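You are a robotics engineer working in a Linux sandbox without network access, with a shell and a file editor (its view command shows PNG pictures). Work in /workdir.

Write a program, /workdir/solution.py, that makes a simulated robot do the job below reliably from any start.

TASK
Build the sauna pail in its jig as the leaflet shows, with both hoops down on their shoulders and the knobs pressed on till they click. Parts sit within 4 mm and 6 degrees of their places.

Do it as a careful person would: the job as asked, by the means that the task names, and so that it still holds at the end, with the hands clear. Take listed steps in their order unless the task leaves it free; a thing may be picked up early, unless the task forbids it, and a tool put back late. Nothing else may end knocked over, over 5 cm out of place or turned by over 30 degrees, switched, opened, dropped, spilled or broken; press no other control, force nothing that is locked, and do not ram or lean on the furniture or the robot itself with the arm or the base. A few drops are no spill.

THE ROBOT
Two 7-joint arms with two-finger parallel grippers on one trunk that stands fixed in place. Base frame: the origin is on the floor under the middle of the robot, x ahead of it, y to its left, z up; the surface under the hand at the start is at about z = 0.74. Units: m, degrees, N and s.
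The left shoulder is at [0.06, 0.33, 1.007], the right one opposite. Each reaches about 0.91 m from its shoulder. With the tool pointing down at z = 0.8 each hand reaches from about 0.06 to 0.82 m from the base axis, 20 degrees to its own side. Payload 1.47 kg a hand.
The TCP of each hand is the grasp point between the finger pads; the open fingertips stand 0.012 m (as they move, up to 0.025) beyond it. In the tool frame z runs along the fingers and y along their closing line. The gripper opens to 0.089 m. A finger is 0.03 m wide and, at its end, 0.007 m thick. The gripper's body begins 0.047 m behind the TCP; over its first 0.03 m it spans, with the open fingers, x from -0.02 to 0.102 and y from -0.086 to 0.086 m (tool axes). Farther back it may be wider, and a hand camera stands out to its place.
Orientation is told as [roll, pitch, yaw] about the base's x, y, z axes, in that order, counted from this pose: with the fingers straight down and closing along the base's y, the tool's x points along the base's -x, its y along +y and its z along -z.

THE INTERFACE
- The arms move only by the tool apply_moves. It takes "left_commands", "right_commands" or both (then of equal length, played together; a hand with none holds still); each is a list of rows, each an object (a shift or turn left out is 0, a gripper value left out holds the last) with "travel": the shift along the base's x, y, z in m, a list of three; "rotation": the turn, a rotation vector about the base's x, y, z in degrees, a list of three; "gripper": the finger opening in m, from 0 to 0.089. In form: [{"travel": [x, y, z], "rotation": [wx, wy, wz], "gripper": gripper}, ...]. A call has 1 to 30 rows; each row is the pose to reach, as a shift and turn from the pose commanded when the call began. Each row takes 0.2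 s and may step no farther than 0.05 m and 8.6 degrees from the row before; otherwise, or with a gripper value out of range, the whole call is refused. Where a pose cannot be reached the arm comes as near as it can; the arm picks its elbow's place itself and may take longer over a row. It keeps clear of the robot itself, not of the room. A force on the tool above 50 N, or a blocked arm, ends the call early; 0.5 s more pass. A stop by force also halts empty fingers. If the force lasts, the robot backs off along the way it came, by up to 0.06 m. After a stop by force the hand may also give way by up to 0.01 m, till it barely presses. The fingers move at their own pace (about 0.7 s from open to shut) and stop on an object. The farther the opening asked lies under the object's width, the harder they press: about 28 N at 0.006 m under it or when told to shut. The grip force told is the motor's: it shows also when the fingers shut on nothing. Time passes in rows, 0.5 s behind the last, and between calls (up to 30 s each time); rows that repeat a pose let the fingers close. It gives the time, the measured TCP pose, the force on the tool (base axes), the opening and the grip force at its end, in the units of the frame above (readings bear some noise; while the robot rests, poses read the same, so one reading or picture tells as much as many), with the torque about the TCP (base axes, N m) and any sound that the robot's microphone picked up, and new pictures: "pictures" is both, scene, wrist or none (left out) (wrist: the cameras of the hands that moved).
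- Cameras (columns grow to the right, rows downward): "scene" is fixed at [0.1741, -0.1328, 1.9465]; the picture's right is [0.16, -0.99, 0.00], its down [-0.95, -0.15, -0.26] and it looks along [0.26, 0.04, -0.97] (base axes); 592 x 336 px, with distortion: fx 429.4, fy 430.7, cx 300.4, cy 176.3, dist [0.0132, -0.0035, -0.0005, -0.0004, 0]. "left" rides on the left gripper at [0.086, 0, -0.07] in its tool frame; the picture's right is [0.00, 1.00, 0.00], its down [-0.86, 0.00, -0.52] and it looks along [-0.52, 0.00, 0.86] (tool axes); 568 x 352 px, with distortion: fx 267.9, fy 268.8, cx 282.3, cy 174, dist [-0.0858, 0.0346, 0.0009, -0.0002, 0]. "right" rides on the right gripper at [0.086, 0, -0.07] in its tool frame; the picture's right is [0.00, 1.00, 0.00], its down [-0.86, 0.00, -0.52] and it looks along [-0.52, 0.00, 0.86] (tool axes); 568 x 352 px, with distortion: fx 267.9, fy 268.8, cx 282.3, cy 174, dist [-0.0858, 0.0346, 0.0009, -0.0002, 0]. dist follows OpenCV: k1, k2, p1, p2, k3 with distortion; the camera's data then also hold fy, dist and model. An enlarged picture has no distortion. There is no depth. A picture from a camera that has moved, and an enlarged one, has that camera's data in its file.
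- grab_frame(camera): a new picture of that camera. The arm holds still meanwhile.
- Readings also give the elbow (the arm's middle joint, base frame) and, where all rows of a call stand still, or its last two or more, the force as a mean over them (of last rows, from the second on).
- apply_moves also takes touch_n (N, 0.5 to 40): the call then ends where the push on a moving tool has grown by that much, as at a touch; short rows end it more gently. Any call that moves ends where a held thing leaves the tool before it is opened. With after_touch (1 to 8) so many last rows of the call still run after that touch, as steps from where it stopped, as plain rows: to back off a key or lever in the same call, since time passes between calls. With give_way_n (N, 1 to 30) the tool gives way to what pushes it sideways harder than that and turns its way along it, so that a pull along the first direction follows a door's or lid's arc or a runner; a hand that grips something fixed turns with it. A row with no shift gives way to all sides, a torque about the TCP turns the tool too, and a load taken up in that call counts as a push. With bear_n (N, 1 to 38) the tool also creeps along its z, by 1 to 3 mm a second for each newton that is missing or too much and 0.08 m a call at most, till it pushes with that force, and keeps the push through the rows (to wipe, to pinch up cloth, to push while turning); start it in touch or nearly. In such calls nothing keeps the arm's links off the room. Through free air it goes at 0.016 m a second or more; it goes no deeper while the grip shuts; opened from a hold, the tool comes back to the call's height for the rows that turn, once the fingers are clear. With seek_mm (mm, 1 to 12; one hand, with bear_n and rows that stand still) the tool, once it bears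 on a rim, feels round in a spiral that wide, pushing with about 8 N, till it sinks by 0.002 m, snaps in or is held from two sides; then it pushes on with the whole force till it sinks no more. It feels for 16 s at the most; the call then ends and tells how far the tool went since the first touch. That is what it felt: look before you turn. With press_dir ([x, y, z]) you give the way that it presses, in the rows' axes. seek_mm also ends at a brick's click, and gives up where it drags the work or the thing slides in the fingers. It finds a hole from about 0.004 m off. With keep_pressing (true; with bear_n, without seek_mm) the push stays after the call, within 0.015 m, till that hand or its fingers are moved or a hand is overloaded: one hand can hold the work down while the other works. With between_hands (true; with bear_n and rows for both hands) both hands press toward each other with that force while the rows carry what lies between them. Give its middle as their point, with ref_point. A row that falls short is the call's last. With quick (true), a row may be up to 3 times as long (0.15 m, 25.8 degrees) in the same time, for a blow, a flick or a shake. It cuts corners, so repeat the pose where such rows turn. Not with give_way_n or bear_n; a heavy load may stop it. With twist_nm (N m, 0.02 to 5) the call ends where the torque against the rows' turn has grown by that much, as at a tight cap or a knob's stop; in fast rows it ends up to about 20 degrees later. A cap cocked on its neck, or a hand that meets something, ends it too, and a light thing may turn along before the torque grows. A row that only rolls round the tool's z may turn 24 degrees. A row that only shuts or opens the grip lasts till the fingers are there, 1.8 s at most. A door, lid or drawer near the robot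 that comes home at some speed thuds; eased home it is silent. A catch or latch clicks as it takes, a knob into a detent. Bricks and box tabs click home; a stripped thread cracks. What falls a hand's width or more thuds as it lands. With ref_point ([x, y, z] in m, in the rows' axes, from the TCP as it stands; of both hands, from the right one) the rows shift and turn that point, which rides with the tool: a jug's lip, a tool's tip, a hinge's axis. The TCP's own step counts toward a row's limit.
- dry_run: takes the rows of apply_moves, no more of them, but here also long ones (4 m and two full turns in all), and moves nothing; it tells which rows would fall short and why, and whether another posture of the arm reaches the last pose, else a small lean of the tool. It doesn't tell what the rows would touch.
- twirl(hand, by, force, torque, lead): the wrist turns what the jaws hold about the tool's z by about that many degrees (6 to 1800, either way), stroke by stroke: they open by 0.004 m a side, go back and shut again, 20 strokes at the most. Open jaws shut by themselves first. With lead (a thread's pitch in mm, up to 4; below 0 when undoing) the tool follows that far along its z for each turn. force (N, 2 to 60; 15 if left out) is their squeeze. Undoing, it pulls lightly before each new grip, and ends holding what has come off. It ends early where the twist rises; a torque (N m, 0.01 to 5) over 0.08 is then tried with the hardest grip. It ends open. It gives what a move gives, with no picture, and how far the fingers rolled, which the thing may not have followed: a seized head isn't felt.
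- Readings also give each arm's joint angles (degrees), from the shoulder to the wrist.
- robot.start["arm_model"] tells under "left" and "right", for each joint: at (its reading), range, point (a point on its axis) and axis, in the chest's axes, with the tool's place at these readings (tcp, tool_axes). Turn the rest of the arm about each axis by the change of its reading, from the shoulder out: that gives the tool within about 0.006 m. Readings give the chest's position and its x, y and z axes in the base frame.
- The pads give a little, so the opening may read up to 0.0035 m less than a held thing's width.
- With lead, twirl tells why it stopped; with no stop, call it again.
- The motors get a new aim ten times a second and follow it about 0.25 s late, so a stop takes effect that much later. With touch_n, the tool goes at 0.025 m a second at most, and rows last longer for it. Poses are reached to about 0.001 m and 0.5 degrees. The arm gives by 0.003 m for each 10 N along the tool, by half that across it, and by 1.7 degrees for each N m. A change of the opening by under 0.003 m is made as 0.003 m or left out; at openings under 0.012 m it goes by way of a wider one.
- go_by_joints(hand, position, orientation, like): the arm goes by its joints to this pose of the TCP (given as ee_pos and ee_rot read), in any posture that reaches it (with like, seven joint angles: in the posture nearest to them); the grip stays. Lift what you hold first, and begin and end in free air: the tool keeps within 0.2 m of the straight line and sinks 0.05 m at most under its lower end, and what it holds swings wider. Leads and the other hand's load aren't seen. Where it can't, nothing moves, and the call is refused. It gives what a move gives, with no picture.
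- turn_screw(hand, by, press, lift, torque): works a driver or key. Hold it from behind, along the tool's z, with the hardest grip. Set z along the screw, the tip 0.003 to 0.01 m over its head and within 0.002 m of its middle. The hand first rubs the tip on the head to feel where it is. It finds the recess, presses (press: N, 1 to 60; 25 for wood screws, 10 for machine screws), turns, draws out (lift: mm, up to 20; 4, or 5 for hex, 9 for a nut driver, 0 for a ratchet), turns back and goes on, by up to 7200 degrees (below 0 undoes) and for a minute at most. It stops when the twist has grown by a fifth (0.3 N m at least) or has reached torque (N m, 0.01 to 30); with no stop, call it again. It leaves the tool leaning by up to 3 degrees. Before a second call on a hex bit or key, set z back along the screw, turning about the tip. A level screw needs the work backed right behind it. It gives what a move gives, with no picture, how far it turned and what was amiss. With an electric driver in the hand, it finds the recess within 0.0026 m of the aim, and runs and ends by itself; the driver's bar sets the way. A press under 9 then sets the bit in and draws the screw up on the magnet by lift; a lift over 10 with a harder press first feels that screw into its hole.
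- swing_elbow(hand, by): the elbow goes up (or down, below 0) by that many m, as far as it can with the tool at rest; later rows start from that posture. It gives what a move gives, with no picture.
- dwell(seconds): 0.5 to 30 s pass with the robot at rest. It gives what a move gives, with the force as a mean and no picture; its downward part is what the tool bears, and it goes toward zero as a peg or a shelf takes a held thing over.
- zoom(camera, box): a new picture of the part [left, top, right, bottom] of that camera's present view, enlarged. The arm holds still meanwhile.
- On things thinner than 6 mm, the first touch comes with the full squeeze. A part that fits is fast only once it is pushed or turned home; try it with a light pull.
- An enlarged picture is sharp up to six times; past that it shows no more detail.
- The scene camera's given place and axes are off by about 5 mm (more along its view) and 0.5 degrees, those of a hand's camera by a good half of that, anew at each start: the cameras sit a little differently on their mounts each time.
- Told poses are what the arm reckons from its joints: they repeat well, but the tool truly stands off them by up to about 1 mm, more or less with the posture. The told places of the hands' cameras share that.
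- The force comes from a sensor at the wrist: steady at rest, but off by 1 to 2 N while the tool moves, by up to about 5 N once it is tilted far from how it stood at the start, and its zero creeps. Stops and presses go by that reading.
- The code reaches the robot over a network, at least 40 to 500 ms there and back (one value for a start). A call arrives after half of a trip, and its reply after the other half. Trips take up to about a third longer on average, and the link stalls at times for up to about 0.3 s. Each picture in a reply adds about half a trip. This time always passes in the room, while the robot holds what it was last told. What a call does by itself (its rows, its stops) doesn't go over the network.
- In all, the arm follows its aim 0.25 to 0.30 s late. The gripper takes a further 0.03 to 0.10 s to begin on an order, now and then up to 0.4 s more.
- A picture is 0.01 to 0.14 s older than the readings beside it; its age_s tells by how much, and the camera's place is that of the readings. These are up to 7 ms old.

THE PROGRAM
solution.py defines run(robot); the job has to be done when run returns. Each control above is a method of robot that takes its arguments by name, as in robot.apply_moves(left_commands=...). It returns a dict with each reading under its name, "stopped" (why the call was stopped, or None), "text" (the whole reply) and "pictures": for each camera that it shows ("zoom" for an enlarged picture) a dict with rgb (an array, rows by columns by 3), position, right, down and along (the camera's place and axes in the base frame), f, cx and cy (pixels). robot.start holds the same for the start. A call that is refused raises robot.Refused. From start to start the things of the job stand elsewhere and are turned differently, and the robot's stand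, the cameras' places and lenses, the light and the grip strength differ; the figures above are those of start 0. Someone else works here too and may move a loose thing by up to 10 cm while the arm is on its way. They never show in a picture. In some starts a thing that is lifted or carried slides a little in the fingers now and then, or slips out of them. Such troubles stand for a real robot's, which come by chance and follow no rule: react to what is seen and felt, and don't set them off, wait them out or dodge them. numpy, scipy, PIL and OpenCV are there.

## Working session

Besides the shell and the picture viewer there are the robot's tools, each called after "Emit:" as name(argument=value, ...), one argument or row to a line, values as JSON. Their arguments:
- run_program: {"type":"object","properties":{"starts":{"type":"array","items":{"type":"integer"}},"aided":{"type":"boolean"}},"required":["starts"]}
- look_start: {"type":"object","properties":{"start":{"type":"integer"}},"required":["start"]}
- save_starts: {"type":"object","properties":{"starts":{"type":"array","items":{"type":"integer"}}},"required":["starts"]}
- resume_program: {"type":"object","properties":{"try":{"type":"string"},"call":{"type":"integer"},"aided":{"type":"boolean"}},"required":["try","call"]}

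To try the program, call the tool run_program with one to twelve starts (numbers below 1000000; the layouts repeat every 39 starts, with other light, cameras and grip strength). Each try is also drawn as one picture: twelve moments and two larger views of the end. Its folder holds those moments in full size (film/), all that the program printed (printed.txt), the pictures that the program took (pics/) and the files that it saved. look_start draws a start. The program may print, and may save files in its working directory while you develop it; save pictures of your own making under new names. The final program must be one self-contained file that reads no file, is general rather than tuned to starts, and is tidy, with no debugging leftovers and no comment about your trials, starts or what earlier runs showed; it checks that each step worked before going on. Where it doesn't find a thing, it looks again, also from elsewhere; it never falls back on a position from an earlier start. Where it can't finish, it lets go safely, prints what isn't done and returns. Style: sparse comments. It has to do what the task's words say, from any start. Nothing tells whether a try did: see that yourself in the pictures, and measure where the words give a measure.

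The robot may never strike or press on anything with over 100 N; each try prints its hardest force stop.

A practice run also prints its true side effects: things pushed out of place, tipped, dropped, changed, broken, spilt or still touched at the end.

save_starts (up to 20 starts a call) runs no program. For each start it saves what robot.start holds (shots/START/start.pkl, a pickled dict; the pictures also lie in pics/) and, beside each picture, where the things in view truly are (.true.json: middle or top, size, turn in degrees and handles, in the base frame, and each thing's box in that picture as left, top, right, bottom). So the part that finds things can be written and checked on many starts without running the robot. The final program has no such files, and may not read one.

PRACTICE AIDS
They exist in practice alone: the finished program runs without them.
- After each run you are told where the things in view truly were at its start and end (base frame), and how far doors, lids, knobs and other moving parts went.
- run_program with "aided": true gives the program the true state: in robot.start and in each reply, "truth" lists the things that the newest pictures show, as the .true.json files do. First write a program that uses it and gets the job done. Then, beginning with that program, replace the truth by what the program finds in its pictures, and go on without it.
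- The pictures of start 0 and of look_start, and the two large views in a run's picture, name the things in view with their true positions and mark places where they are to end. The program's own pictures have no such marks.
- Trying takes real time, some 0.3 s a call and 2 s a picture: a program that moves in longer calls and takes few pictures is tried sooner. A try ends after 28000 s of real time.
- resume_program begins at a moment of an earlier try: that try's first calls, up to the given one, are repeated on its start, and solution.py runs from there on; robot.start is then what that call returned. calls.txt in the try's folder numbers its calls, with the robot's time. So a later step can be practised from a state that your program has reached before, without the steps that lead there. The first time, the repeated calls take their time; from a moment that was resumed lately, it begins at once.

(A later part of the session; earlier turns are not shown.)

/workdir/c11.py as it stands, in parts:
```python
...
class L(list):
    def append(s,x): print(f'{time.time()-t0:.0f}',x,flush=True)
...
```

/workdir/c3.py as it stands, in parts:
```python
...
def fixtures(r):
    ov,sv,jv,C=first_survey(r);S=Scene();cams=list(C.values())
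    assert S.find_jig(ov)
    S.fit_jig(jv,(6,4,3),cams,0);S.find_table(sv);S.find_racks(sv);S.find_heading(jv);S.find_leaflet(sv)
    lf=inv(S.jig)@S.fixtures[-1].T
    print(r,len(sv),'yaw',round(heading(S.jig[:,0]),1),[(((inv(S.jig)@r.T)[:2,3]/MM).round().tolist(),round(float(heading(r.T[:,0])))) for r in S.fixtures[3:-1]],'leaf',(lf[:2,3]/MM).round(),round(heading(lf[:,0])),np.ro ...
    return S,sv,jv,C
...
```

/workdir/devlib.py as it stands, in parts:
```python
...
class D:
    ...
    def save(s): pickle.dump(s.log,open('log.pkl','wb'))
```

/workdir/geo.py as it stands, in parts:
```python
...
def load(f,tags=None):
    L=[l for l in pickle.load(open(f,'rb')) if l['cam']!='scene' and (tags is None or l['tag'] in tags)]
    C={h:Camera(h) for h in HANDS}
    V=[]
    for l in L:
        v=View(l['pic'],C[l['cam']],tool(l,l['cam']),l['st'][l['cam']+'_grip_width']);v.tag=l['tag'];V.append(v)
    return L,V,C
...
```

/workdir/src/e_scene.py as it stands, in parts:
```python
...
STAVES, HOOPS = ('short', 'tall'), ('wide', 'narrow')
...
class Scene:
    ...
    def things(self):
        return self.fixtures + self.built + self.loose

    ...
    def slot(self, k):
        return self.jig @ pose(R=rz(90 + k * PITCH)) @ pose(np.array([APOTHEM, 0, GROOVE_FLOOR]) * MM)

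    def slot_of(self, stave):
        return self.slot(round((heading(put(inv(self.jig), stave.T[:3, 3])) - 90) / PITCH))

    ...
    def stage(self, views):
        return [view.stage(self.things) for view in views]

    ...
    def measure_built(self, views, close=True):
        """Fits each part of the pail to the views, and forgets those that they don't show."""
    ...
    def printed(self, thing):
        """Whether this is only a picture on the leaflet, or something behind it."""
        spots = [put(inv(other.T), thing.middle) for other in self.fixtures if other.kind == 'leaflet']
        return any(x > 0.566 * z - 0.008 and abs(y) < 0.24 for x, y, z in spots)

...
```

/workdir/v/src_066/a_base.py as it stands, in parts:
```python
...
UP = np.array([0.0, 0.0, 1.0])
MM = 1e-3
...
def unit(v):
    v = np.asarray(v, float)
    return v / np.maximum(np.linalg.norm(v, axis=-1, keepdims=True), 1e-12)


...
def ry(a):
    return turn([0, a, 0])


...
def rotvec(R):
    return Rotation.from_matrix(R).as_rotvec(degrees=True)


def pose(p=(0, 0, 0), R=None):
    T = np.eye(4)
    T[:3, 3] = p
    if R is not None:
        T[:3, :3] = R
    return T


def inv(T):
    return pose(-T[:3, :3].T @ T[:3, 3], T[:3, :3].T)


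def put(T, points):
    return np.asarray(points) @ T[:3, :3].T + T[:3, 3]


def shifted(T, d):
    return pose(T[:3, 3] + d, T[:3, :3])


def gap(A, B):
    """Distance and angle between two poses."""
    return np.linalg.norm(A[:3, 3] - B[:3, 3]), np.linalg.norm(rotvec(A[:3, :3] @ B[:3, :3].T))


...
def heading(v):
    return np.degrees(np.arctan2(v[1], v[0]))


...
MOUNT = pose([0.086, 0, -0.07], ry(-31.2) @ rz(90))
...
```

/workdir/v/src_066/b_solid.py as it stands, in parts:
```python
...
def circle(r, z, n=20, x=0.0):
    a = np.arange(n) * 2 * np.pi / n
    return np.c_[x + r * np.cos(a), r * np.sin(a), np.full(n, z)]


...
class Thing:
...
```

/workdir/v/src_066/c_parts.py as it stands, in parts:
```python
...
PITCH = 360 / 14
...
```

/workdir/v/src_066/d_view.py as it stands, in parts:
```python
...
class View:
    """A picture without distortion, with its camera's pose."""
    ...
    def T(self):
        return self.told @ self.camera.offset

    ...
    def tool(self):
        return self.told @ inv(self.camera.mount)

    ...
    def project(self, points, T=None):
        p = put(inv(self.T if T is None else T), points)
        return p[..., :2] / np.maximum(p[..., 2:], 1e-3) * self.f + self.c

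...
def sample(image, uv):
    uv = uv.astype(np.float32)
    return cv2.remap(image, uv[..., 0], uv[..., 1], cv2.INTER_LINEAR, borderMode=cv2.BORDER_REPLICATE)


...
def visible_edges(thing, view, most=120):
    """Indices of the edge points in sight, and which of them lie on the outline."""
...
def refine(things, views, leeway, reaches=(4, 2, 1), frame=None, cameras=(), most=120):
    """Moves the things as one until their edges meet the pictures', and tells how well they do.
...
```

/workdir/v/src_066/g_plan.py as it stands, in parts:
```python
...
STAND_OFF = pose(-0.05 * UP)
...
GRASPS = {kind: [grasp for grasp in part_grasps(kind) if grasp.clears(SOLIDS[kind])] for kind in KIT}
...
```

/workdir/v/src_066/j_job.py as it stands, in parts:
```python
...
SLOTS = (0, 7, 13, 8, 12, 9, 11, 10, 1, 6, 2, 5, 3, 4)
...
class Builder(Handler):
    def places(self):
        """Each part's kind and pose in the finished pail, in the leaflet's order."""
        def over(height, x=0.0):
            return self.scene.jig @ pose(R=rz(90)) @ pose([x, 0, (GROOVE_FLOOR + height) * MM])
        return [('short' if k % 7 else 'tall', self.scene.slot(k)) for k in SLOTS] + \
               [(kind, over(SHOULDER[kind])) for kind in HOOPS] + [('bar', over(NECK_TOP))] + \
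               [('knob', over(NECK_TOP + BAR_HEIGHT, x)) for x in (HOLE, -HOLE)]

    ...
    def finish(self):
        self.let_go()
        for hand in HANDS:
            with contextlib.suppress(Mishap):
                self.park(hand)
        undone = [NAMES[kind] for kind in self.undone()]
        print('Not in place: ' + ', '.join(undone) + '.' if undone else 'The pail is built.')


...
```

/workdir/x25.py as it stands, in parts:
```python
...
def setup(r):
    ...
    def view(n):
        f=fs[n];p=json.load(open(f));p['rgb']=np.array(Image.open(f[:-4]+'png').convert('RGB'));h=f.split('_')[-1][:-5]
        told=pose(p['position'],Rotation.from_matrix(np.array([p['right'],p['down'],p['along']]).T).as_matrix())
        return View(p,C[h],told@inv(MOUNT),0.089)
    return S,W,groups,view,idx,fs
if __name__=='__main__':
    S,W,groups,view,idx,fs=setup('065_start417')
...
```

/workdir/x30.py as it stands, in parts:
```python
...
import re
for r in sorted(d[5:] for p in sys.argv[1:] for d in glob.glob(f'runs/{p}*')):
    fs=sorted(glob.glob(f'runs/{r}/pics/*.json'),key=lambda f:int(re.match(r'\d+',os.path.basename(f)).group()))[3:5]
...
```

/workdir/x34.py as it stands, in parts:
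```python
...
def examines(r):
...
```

View /tmp/s.png

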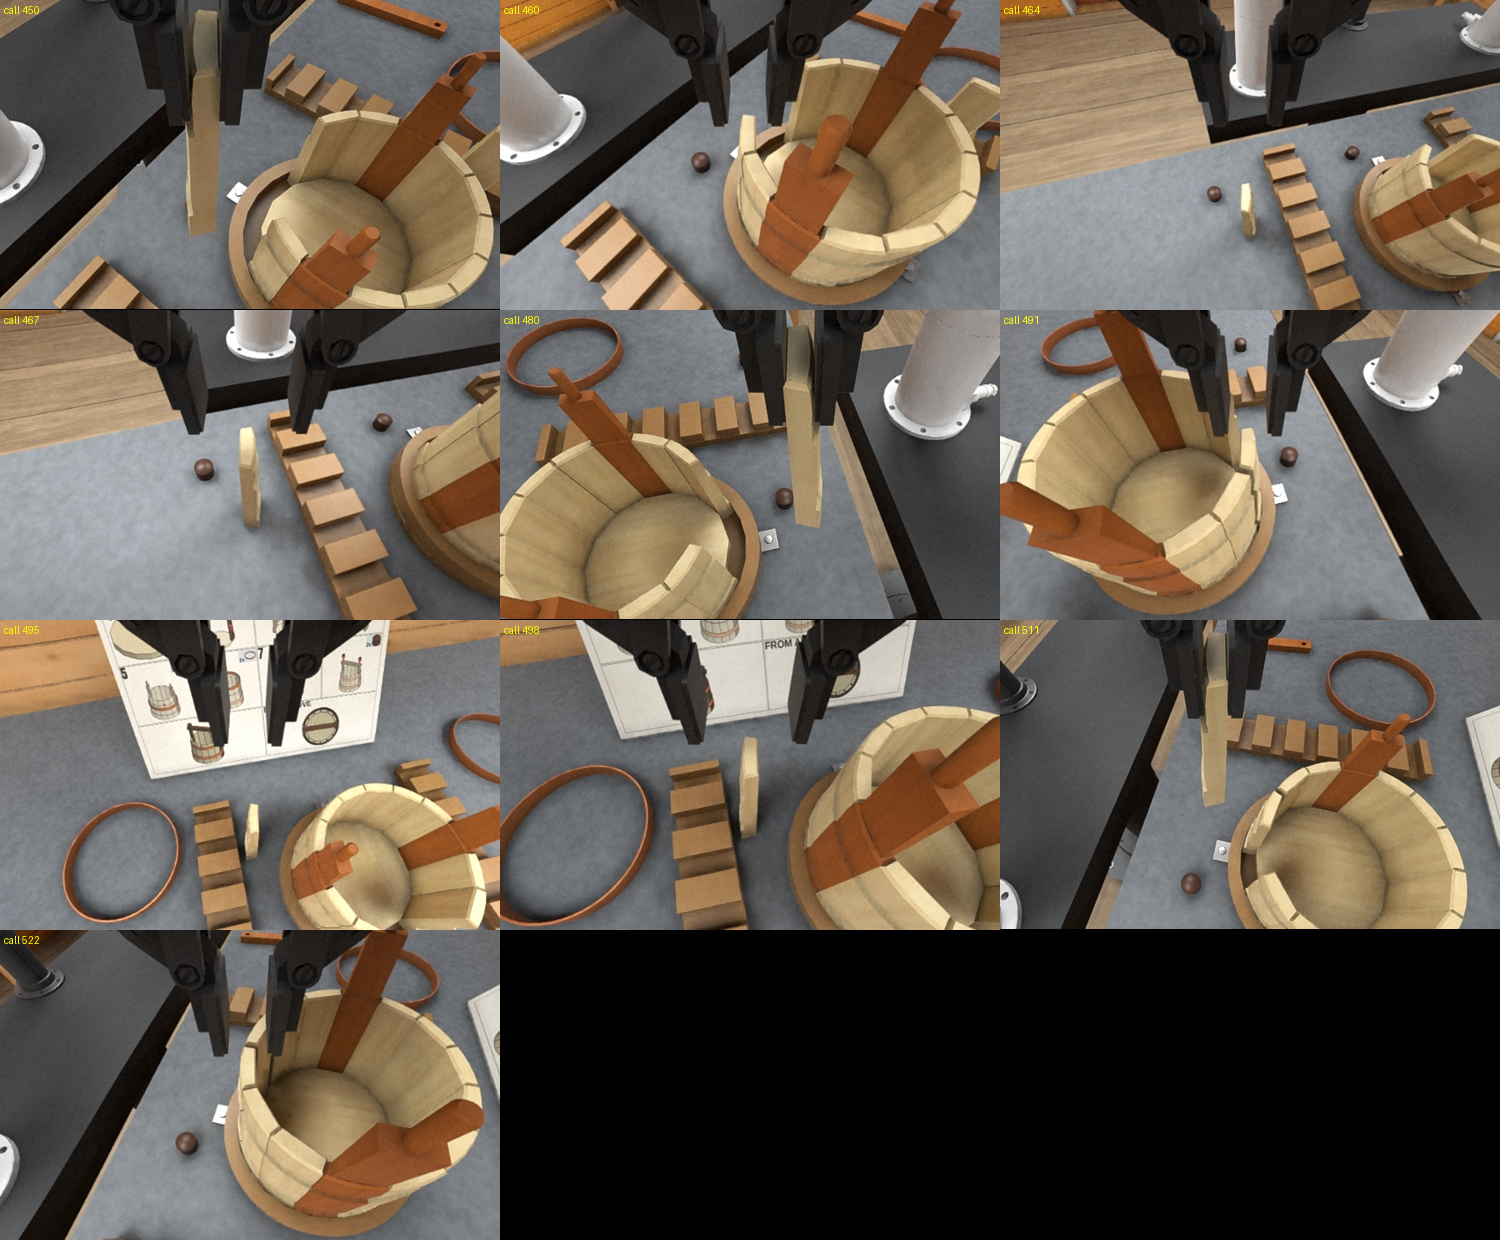

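```bash
cd /workdir && cat > x36.py <<'E'
from x25 import *
def loader(r):
    S,W,groups,view,idx,fs=setup(r);C={v.camera.name:v.camera for v in W}
    def at(call,opening=0.0116):
        n=m=idx.index(call-1)
        while 'zoom' in fs[m]: m-=1
        f=fs[n];p=json.load(open(f));p['rgb']=np.array(Image.open(f[:-4]+'png').convert('RGB'));h=fs[m].split('_')[-1][:-5]
        told=pose(p['position'],Rotation.from_matrix(np.array([p['right'],p['down'],p['along']]).T).as_matrix())
        return View(p,C[h],told@inv(MOUNT),opening)
    return S,at,idx,fs
if __name__=='__main__':
    S,at,idx,fs=loader('066_start427');ims=[]
    for call,n in((420,10),(450,11),(480,12),(511,13)):
        view=at(call);S.built=[Thing('short' if k%7 else 'tall',S.slot(k)) for k in SLOTS[:n]];place=S.slot(SLOTS[n])
        g=min((g for g in GRASPS['short'] if g.final),key=lambda g:gap(place@g.T,view.tool)[1]);H=inv(g.T)
        pads=view.tool@pose(0.016*UP);down=pads[:3,:3]@unit(-pads[2,:3]*[1,0,1]);res=[]
        print(call,'grasp cost',g.cost,gap(place@g.T,view.tool)[1])
        for slide in(0,0.005,0.01):
            for swing in(0,8,-8):
                part=Thing('short',shifted(pads@pose(R=ry(swing))@inv(pads)@view.tool@H,slide*down));view.stage(S.things+[part])
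                q=refine([part],[view],(2,0.5,2,1,3,1),(3,2,1,0.6),pads,most=200);d=inv(pads)@part.T@inv(view.tool@H)@pads
                res.append((q-0.003*abs(swing)-0.03*bool(slide),part));print('  ',slide,swing,round(q,2),(d[:3,3]/MM).round(1),rotvec(d[:3,:3]).round(1),'foot',((inv(view.tool@H)@part.T)[:3,3]/MM).round(1))
        part=max(res,key=lambda x:x[0])[1];view.stage(S.things+[part]);k=3
        im=cv2.resize(view.rgb,None,fx=k,fy=k,interpolation=cv2.INTER_CUBIC);i,o=visible_edges(part,view,500);uv=(view.project(put(part.T,part.solid.edge[i]))+0.5)*k-0.5
        for p in uv: cv2.circle(im,(int(p[0]*16),int(p[1]*16)),16,(0,255,0),-1,cv2.LINE_AA,4)
        u=int(uv[:,0].mean());ims.append(im[200:,u-170:u+170][::-1,::-1])
    Image.fromarray(np.hstack(ims)).save('/tmp/s.png')
E
python x36.py
cat > solution.py <<'E'
def run(robot):
    o = robot.grab_frame(camera='right')
    s = robot.dwell(seconds=0.5)
    print(s['right_ee_pos'], s['right_ee_rot'], s['right_grip_width'])
    for t in o['truth']:
        if 'stave' in t['name']:
            print({k: v for k, v in t.items() if k not in ('box', 'size')})
E
```

```text
420 grasp cost 0.0 0.2490286885158818
   0 0 0.52 [-1.1 -0.7 -1. ] [ 0.6 -0.3 -0.4] foot [1.7 1.7 1. ]
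   0 8 0.43 [-2.9 -0.6 -0.9] [ 0.6  2.4 -0.7] foot [ 1.7 -1.9  1. ]
   0 -8 0.52 [-0.6 -0.7 -2.1] [ 0.5 -1.5 -0.3] foot [1.6 3.5 2.2]
   0.005 0 0.5 [-1.  -0.7  3.3] [ 0.7 -1.3  0.2] foot [ 2.1  3.4 -3.3]
   0.005 8 0.32 [-1.4 -0.6  4.1] [ 1.1  8.4 -1.1] foot [  3.1 -15.   -2.9]
   0.005 -8 0.49 [ 0.4 -0.8  3.6] [ 0.6 -2.1  0.1] foot [ 2.1  3.7 -3.5]
   0.01 0 0.45 [-0.6 -0.8  8.4] [ 0.8 -2.4  0.4] foot [ 2.6  5.2 -8.3]
   0.01 8 0.32 [-0.5 -0.7  9.8] [ 1.4  8.7 -0.8] foot [  3.7 -16.3  -8.6]
   0.01 -8 0.45 [ 1.2 -0.9  8.8] [ 0.7 -3.5  0.3] foot [ 2.5  5.6 -8.6]
450 grasp cost 0.0 0.3424728991434011
   0 0 0.58 [-1.9 -0.4  0.3] [ 0.1 -0.2  0.5] foot [-0.5 -2.3 -0.3]
   0 8 0.37 [-0.6 -0.5  0.2] [-0.2  7.1  1.2] foot [ 0.1 13.2  0.6]
   0 -8 0.56 [ 0.  -0.2  0.6] [ 0.2 -2.4  0.3] foot [-0.5 -4.5 -0.5]
   0.005 0 0.58 [-1.3 -0.2  4.2] [ 0.  -1.3 -0.1] foot [-0.1 -3.9 -4.2]
   0.005 8 0.37 [-0.5 -0.3  5.4] [-0.2  7.6  0.5] foot [ 0.4 14.1 -4.5]
   0.005 -8 0.55 [ 0.1 -0.2  4.3] [ 0.  -2.9  0. ] foot [-0.1 -5.6 -4.2]
   0.01 0 0.47 [-0.8 -0.3  9.5] [-0.1 -0.2  0. ] foot [ 0.2 -1.2 -9.5]
   0.01 8 0.37 [-0.4 -0.3 10.2] [-0.3  7.9  0.7] foot [ 0.7 14.9 -9.2]
   0.01 -8 0.54 [ 0.7 -0.2  8.7] [-0.  -3.4 -0.2] foot [ 0.1 -5.8 -8.5]
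480 grasp cost 0.0 0.25341045927522277
   0 0 0.66 [-0.7 -0.7 -0.8] [ 0.3 -0.4 -0.2] foot [1.3 1.4 0.8]
   0 8 0.58 [-2.4 -0.6 -0.1] [ 0.4  1.7 -0.3] foot [ 1.3 -1.   0.1]
   0 -8 0.67 [ 0.4 -0.7 -1.1] [ 0.3 -0.9 -0.3] foot [1.2 1.4 1.2]
   0.005 0 0.62 [-0.7 -0.7  3.2] [ 0.4 -1.1  0.3] foot [ 1.6  3.  -3.2]
   0.005 8 0.4 [-1.1 -0.6  4.6] [ 0.8  6.8 -0.8] foot [  2.4 -12.1  -3.8]
   0.005 -8 0.62 [ 0.2 -0.7  3.3] [ 0.4 -1.7  0.3] foot [ 1.6  3.1 -3.3]
   0.01 0 0.52 [-0.6 -0.8  9.1] [0.4 0.1 0. ] foot [ 1.8  0.4 -9. ]
   0.01 8 0.37 [-0.8 -0.7  9.7] [ 0.9  6.4 -0.4] foot [  2.7 -11.5  -9. ]
   0.01 -8 0.58 [ 0.9 -0.9  7.5] [ 0.3 -2.9  0.6] foot [ 1.8  4.7 -7.3]
511 grasp cost 0.0 0.11613363183963656
   0 0 0.67 [-0.4 -0.5 -0.7] [ 0.1 -0.2  0.4] foot [-0.7 -0.8  0.7]
   0 8 0.44 [-0.8 -0.7  0.1] [-0.1  6.6  1.1] foot [-0.3 12.2  0.6]
   0 -8 0.67 [-0.3 -0.4 -0.7] [ 0.1 -0.4  0.2] foot [-0.7 -1.   0.7]
   0.005 0 0.65 [-0.6 -0.3  3.6] [ 0.1 -1.  -0.4] foot [-0.4 -2.6 -3.6]
   0.005 8 0.43 [-0.9 -0.4  4.8] [-0.2  8.9  0.3] foot [ 0.1 16.2 -3.5]
   0.005 -8 0.65 [ 0.8 -0.3  4.2] [ 0.1 -1.9 -0.4] foot [-0.4 -3.  -4.1]
   0.01 0 0.54 [ 0.2 -0.2  9.9] [ 0.   0.1 -0.8] foot [ 0.   0.3 -9.9]
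   0.01 8 0.41 [ 0.5 -0.3 11. ] [-0.3  9.6 -0. ] foot [ 0.5 19.  -9.5]
   0.01 -8 0.63 [ 1.8 -0.1  9.1] [ 0.2 -3.4 -1.1] foot [-0.2 -4.9 -8.9]
```

Emit:
resume_program(
  try="066_start427",
  call=483,
  aided=true,
)

```text
start 427: the program ran to its end; ended at 849 s after 2 calls; force stops 0; side effects: stave is still touched; picture: runs/069_start427/film.png
truly, at the start (base frame, m): tall brown stave middle [0.592, -0.242, 0.839], turned -148.0 degrees; short pale stave middle [0.367, -0.436, 0.802], turned 74.0 degrees; short pale stave middle [0.578, -0.135, 0.802], turned 163.0 degrees; short pale stave middle [0.367, -0.584, 0.802], turned 12.0 degrees; short pale stave middle [0.26, -0.61, 0.802], turned 9.0 degrees; short pale stave middle [0.275, -0.557, 0.802], turned 70.0 degrees; short pale stave middle [0.375, -0.293, 0.802], turned 69.0 degrees; tall brown stave middle [0.331, 0.132, 0.839], turned 22.0 degrees; short pale stave middle [0.501, -0.054, 0.802], turned 79.0 degrees; short pale stave middle [0.32, -0.061, 0.802], turned 121.0 degrees; short pale stave middle [0.233, -0.072, 0.802], turned -40.0 degrees; short pale stave middle [0.342, 0.051, 0.802], turned 33.0 degrees; short pale stave middle [0.254, -0.167, 0.802], turned -166.0 degrees; short pale stave middle [0.285, 0.052, 0.802], turned -12.0 degrees; wide copper hoop middle [0.524, 0.136, 0.748], turned 81.0 degrees; narrow copper hoop middle [0.575, -0.542, 0.748], turned 78.0 degrees
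truly, at the end (base frame, m): tall brown stave middle [0.431, -0.256, 0.849], turned -90.0 degrees; short pale stave middle [0.349, -0.161, 0.838], turned 167.0 degrees; short pale stave middle [0.399, -0.248, 0.813], turned -115.0 degrees; short pale stave middle [0.402, -0.109, 0.812], turned 113.0 degrees; short pale stave middle [0.491, -0.134, 0.813], turned 36.0 degrees; short pale stave middle [0.489, -0.227, 0.813], turned -40.0 degrees; short pale stave middle [0.375, -0.129, 0.813], turned 140.0 degrees; tall brown stave middle [0.434, -0.104, 0.85], turned 87.0 degrees; short pale stave middle [0.501, -0.054, 0.802], turned 79.0 degrees; short pale stave middle [0.504, -0.198, 0.812], turned -15.0 degrees; short pale stave middle [0.463, -0.249, 0.813], turned -64.0 degrees; short pale stave middle [0.372, -0.228, 0.813], turned -141.0 degrees; short pale stave middle [0.466, -0.113, 0.813], turned 62.0 degrees; short pale stave middle [0.505, -0.165, 0.813], turned 11.0 degrees; wide copper hoop middle [0.524, 0.136, 0.748], turned 81.0 degrees; narrow copper hoop middle [0.575, -0.542, 0.748], turned 78.0 degrees
[0.3533, -0.1635, 0.9025] [-1.2, 0.4, -102.7] 0.0112
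{'name': 'tall brown stave', 'centre': [0.431, -0.256, 0.849], 'yaw': -90.0, 'tilt': 0, 'foot_top_z': [0.75, 0.949]}
{'name': 'short pale stave', 'centre': [0.349, -0.162, 0.838], 'yaw': 167.0, 'tilt': 0, 'foot_top_z': [0.775, 0.9]}
{'name': 'short pale stave', 'centre': [0.399, -0.248, 0.813], 'yaw': -115.0, 'tilt': 0, 'foot_top_z': [0.75, 0.875]}
{'name': 'short pale stave', 'centre': [0.402, -0.109, 0.812], 'yaw': 113.0, 'tilt': 0, 'foot_top_z': [0.75, 0.875]}
{'name': 'short pale stave', 'centre': [0.491, -0.134, 0.813], 'yaw': 36.0, 'tilt': 0, 'foot_top_z': [0.75, 0.875]}
{'name': 'short pale stave', 'centre': [0.489, -0.227, 0.813], 'yaw': -40.0, 'tilt': 0, 'foot_top_z': [0.75, 0.875]}
{'name': 'short pale stave', 'centre': [0.375, -0.129, 0.813], 'yaw': 140.0, 'tilt': 0, 'foot_top_z': [0.75, 0.875]}
{'name': 'tall brown stave', 'centre': [0.434, -0.104, 0.85], 'yaw': 87.0, 'tilt': 0, 'foot_top_z': [0.75, 0.949]}
{'name': 'short pale stave', 'centre': [0.501, -0.054, 0.802], 'yaw': 79.0, 'tilt': 0, 'foot_top_z': [0.74, 0.865]}
{'name': 'short pale stave', 'centre': [0.504, -0.198, 0.812], 'yaw': -15.0, 'tilt': 0, 'foot_top_z': [0.75, 0.875]}
{'name': 'short pale stave', 'centre': [0.463, -0.249, 0.813], 'yaw': -64.0, 'tilt': 0, 'foot_top_z': [0.75, 0.875]}
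{'name': 'short pale stave', 'centre': [0.372, -0.228, 0.813], 'yaw': -141.0, 'tilt': 0, 'foot_top_z': [0.75, 0.875]}
{'name': 'short pale stave', 'centre': [0.466, -0.113, 0.813], 'yaw': 62.0, 'tilt': 0, 'foot_top_z': [0.75, 0.875]}
{'name': 'short pale stave', 'centre': [0.505, -0.165, 0.813], 'yaw': 11.0, 'tilt': 0, 'foot_top_z': [0.75, 0.875]}
```

```bash
cd /workdir && cp v/final_066.py solution.py
```

```text
(no output)
```

View /tmp/s.png

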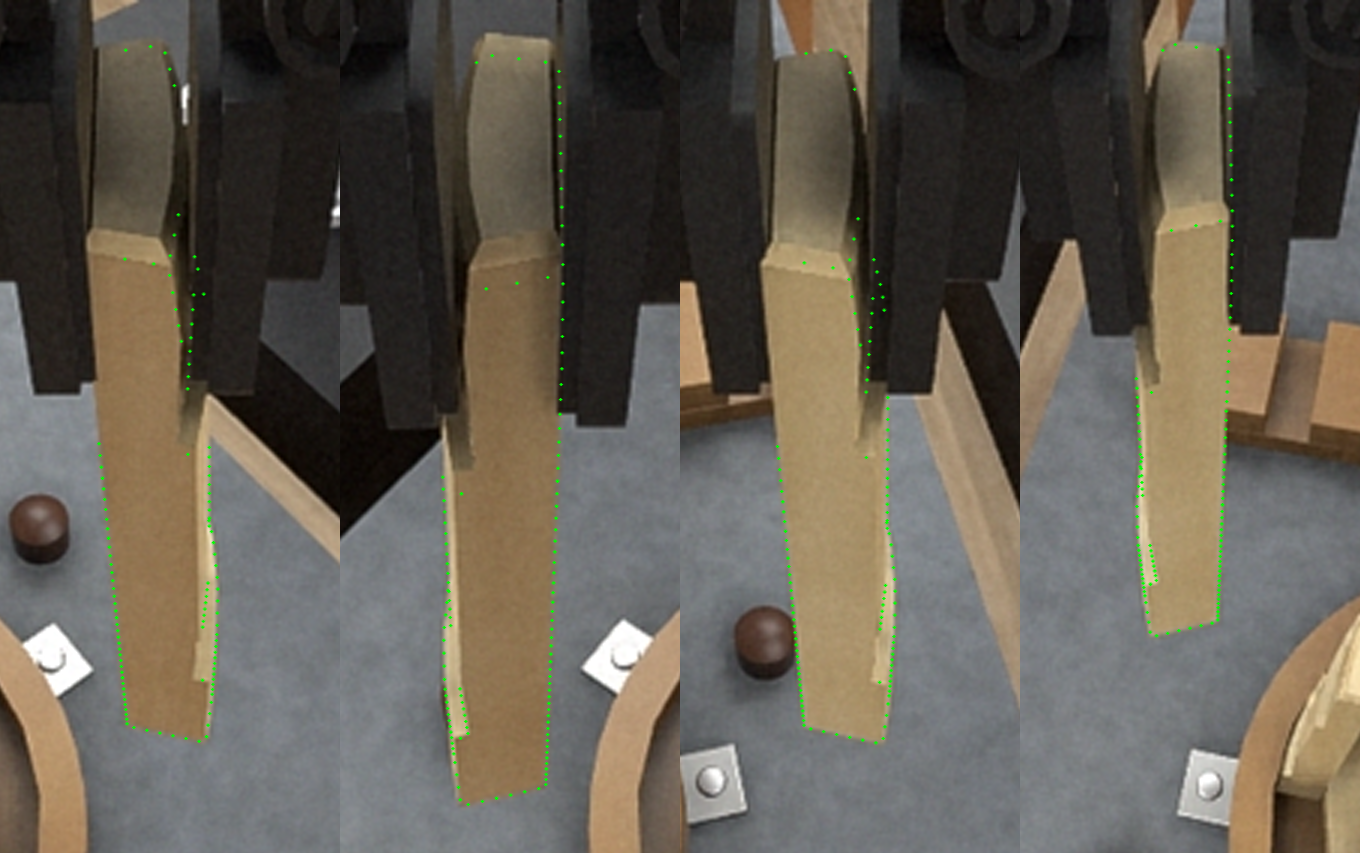

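```bash
cd /workdir && cat > x37.py <<'E'
from x36 import *
S,at,idx,fs=loader('066_start427');ims=[]
Z=[136,164,195,238,267,298,329,359,389,420,450,480,511];F=[145,175,218,248,277,309,339,370,400,431,460,491,522]
for n,(z,f) in enumerate(zip(Z,F),1):
    kind='short' if SLOTS[n]%7 else 'tall';place=S.slot(SLOTS[n]);tool=at(f).tool@inv(STAND_OFF)
    g=min((g for g in GRASPS[kind] if g.final),key=lambda g:gap(place@g.T,tool)[1]);d=inv(place)@tool@inv(g.T)
    view=at(z);S.built=[Thing('short' if k%7 else 'tall',S.slot(k)) for k in SLOTS[:n]]
    part=Thing(kind,view.tool@inv(g.T));copies=[Thing(t.kind,t.T) for t in S.fixtures[:2]];view.stage(S.things[2:]+[part]+copies)
    q=refine(copies,[view],(1.5,1.5,0,0,0,0.1),(2,1,0.6),place,most=300)
    print(n,'slot',SLOTS[n],'nominal foot',(d[:3,3]/MM).round(1),'top',(put(d,0.11*UP)/MM).round(1)[:2],'| sight',round(q,2),((inv(place)@copies[0].T@inv(S.jig)@place)[:3,3]/MM).round(1),[len(visible_edges(c,view,300)[0]) for c in copies])
    if n in(10,11):
        k=2;im=cv2.resize(view.rgb,None,fx=k,fy=k,interpolation=cv2.INTER_CUBIC)
        for c in copies:
            i,o=visible_edges(c,view,500)
            for p in (view.project(put(c.T,c.solid.edge[i]))+0.5)*k-0.5: cv2.circle(im,(int(p[0]*16),int(p[1]*16)),16,(0,255,0),-1,cv2.LINE_AA,4)
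        ims.append(im[::-1,::-1])
Image.fromarray(np.vstack(ims)).save('/tmp/s.png')
E
python x37.py
```

```text
1 slot 7 nominal foot [ 2.7  3.1 -2.3] top [1.3 2.4] | sight 0.6 [-0.8  0.4 -0. ] [176, 238]
2 slot 13 nominal foot [ 1.1  1.6 -0.2] top [1.1 1. ] | sight 0.73 [ 0.   0.4 -0. ] [130, 234]
3 slot 8 nominal foot [ 2.6 -0.8 -2.5] top [2.9 0.3] | sight 0.65 [-0.8  0.  -0. ] [158, 214]
4 slot 12 nominal foot [-2.5 -1.2 -1.4] top [-1.6 -0.5] | sight 0.43 [-0.5  0.2 -0. ] [167, 211]
5 slot 9 nominal foot [-0.4  2.1 -1.1] top [0.6 1.5] | sight 0.62 [-0.5  0.5 -0. ] [166, 209]
6 slot 11 nominal foot [-2.1  1.9 -0.1] top [-1.2  2.6] | sight 0.54 [-0.4  0.6 -0. ] [116, 179]
7 slot 10 nominal foot [-0.7  5.3 -2. ] top [-0.5  0.7] | sight 0.53 [-0.3  0.8 -0. ] [93, 165]
8 slot 1 nominal foot [-1.8 -1.3  0.1] top [-2.2 -1.5] | sight 0.58 [-0.9 -0.5 -0. ] [111, 178]
9 slot 6 nominal foot [ 0.3  2.  -0.6] top [0.8 1.5] | sight 0.53 [-0.2  0.3 -0. ] [131, 153]
10 slot 2 nominal foot [-2.2 -3.1 -3.4] top [-1.1 -2.2] | sight 0.5 [-0.1 -0.5 -0. ] [118, 129]
11 slot 5 nominal foot [-0.1  2.5 -1. ] top [0.4 4. ] | sight 0.53 [-0.5  0.5 -0. ] [106, 107]
12 slot 3 nominal foot [-1.9 -2.2 -0.6] top [-1.4 -1.7] | sight 0.45 [-0.5 -0.8 -0. ] [123, 105]
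13 slot 4 nominal foot [ 0.6  1.6 -0.7] top [0.6 1.8] | sight 0.44 [-0.4  0.7 -0. ] [101, 87]
```

View /tmp/s.png

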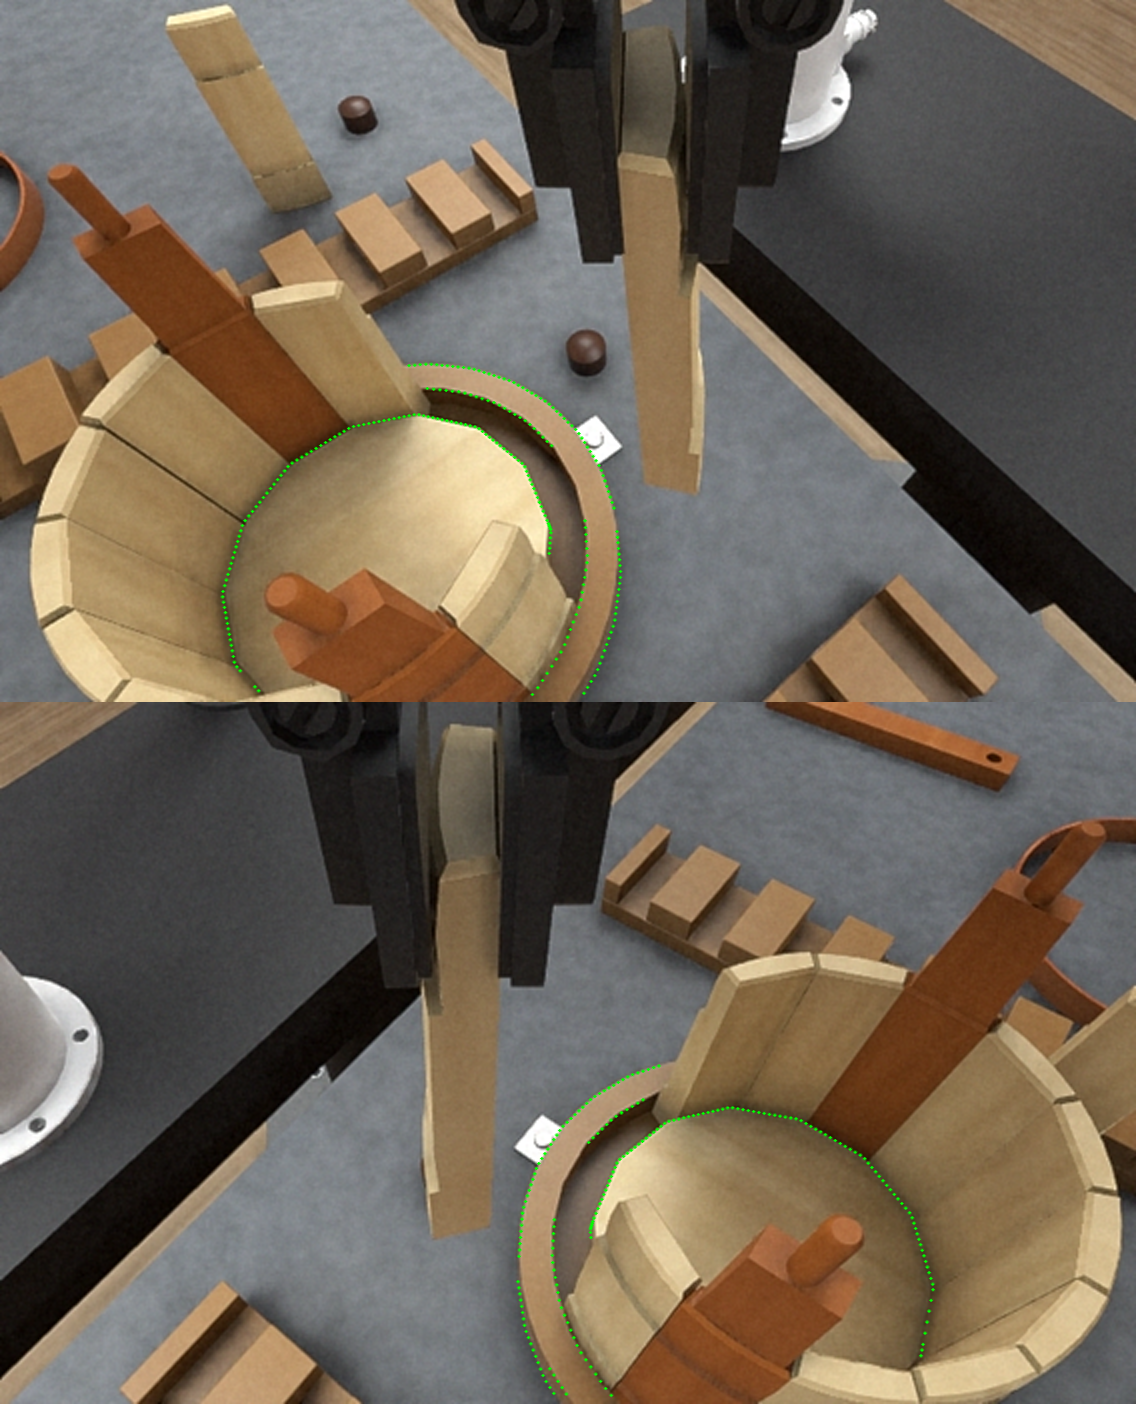

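```bash
cd /workdir && cat > x38.py <<'E'
from x34 import *
TR={'066_start427':((0.43,-0.18),[(0.43,-0.255),(0.357,-0.161),(0.398,-0.248),(0.401,-0.109),(0.491,-0.135),(0.489,-0.228),(0.374,-0.129),(0.434,-0.104),(0.357,-0.197),(0.504,-0.198),(0.463,-0.249),(0.372,-0.228),(0.466,-0.113),(0.505,-0.165)]),
'067_start431':((0.48,-0.13),[(0.481,-0.055),(0.45,-0.199),(0.54,-0.176),(0.422,-0.179),(0.448,-0.061),(0.554,-0.113),(0.515,-0.198),(0.482,-0.206),(0.407,-0.148),(0.407,-0.111),(0.422,-0.082),(0.513,-0.062),(0.554,-0.146),(0.539,-0.083)]),
'067_start429':((0.53,-0.08),[(0.531,-0.155),(0.472,-0.128),(0.589,-0.032),(0.471,-0.032),(0.604,-0.096),(0.562,-0.012),(0.563,-0.148),(0.53,-0.004),(0.497,-0.012),(0.499,-0.148),(0.59,-0.127),(0.456,-0.095),(0.604,-0.062),(0.456,-0.062)])}
def fill(S,full):
    b=Builder.__new__(Builder);b.scene=S
    S.built=[Thing('short' if k%7 else 'tall',S.slot(k)) for k in range(14)]+[Thing(k,T) for k,T in b.places()[14:]]*full
def offs(S): return np.array([put(inv(S.slot_of(t)),t.middle)[1]/MM for t in S.built if t.kind in STAVES])
if __name__=='__main__':
    np.set_printoptions(linewidth=200,formatter={'float':'{:5.1f}'.format})
    for r in sorted(d[5:] for p in sys.argv[1:] for d in glob.glob(f'runs/{p}*')):
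        try: S,E=examines(r);assert E
        except Exception as e: print(r,'skip');continue
        done='The pail is built' in open(f'runs/{r}/printed.txt').read()
        if r in TR:
            c,P=TR[r];a=np.array([heading(np.subtract(p,c))-90 for p in P]);k=np.round(a/PITCH);print(r,'true ',(np.radians(a-k*PITCH)*75.5)[np.argsort(k%14)])
        for (c,V),full in ((E[0],0),(E[-1],1))[:1+done]:
            fill(S,full);t=time.time();S.measure_built(V);o=offs(S);print(r,'%5d'%c,o,'max %.1f q %.2f %.0fs'%(np.abs(o).max(),min(x.quality for x in S.built[:14]),time.time()-t),flush=True)
E
python x38.py 066_start427 067_start431 067_start429; cat src/a_base.py | sed -n 1,95p
```

```text
066_start427 true  [ -4.0  -4.6  -4.9  -2.3   0.3   1.4   0.7   0.0  -0.2  -0.7  -1.1  -2.0  -2.8  -3.3]
066_start427   527 [ -3.9  -1.7  -1.4  -1.8   0.4   0.2   0.4   0.7  -0.1   0.1  -0.4  -0.9  -2.1  -3.3] max 3.9 q 0.23 2s
066_start427   945 [ -3.6  -1.6  -0.9  -1.8  -0.3   0.3  -0.1   0.4  -0.2   0.0   0.2  -0.9  -2.1  -3.2] max 3.6 q 0.16 3s
067_start429 true  [  0.0   0.2  -0.7  -1.1  -1.8   1.4   1.6   1.0   0.2   0.7   0.9   1.1   0.7   0.7]
067_start429   561 [ -0.0   0.5  -0.8  -0.3  -1.4   1.2   0.6   1.2   0.4   0.4   0.0   0.3   0.7   0.4] max 1.4 q 0.25 2s
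067_start429   819 [  0.2   0.2  -0.2  -0.7  -1.3   0.7   0.3   1.0   0.5   0.3   0.6   0.4  -0.1   0.6] max 1.3 q 0.28 3s
067_start431 true  [ -1.0  -1.1  -1.4  -2.3   1.3   2.1   2.9   2.0   2.0   1.4   0.9   0.1  -0.0  -0.2]
067_start431   547 [ -2.0  -1.2  -1.5  -2.2   0.5   0.3   0.8   1.9   1.4   0.1  -0.0  -0.1  -0.1  -1.3] max 2.2 q 0.24 2s
067_start431   850 [ -1.2  -0.5  -0.7  -1.9  -0.1   0.1  -0.1   1.6   1.1  -0.2   0.7  -0.4   0.1  -0.7] max 1.9 q 0.18 3s
"""Builds the stave pail in its jig: staves, two hoops, handle bar and knobs, in the leaflet's order."""
import contextlib
import copy
import functools
import itertools

import cv2
import numpy as np
from scipy import ndimage
from scipy.spatial import ConvexHull, cKDTree
from scipy.spatial.transform import Rotation

HANDS = ('left', 'right')
UP = np.array([0.0, 0.0, 1.0])
MM = 1e-3
TABLE = 0.74


class Mishap(Exception):
    """A step went wrong; the table needs a new look."""


# ---------------------------------------------------------------- poses

def unit(v):
    v = np.asarray(v, float)
    return v / np.maximum(np.linalg.norm(v, axis=-1, keepdims=True), 1e-12)


def turn(vector):
    """Rotation matrix of a rotation vector in degrees."""
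    return cv2.Rodrigues(np.radians(np.asarray(vector, float)))[0]


def rx(a):
    return turn([a, 0, 0])


def ry(a):
    return turn([0, a, 0])


def rz(a):
    return turn([0, 0, a])


def rotvec(R):
    return Rotation.from_matrix(R).as_rotvec(degrees=True)


def pose(p=(0, 0, 0), R=None):
    T = np.eye(4)
    T[:3, 3] = p
    if R is not None:
        T[:3, :3] = R
    return T


def inv(T):
    return pose(-T[:3, :3].T @ T[:3, 3], T[:3, :3].T)


def put(T, points):
    return np.asarray(points) @ T[:3, :3].T + T[:3, 3]


def shifted(T, d):
    return pose(T[:3, 3] + d, T[:3, :3])


def gap(A, B):
    """Distance and angle between two poses."""
    return np.linalg.norm(A[:3, 3] - B[:3, 3]), np.linalg.norm(rotvec(A[:3, :3] @ B[:3, :3].T))


def blend(A, B, s):
    w = rotvec(B[:3, :3] @ A[:3, :3].T)
    return pose(A[:3, 3] + s * (B[:3, 3] - A[:3, 3]), turn(s * w) @ A[:3, :3])


def flat_distance(points, point):
    return np.linalg.norm((points - point)[..., :2], axis=-1)


def heading(v):
    return np.degrees(np.arctan2(v[1], v[0]))


def wrap(a, period=360.0):
    return (a + period / 2) % period - period / 2


DOWN = np.diag([-1.0, 1.0, -1.0])
MOUNT = pose([0.086, 0, -0.07], ry(-31.2) @ rz(90))
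REACH = 0.638       # shoulder to wrist
```

```bash
cd /workdir && cat > x39.py <<'E'
from x38 import *
rows=[]
for r in ('066_start427','067_start431','062_start403'):
    S,E=examines(r)
    for (c,V),full in ((E[0],0),(E[-1],1)):
        fill(S,full);S.measure_built(V)
        a=np.radians(90+np.arange(-0.5,13.5,1/100)*PITCH-PITCH/2);R=np.arange(61,80,0.33)[:,None]
        pts=put(S.jig,np.stack([R*np.cos(a),R*np.sin(a),0*R*a+134.2],-1)*MM)
        for v in V:
            im=sample(v.rgb,v.project(pts));im[:5,50::100]=(0,0,255);im[-5:,50::100]=(0,0,255);rows.append(im)
        rows.append(np.full((8,1400,3),255,np.uint8))
Image.fromarray(np.vstack(rows)).save('/tmp/s.png')
E
python x39.py
```

```text
(no output)
```

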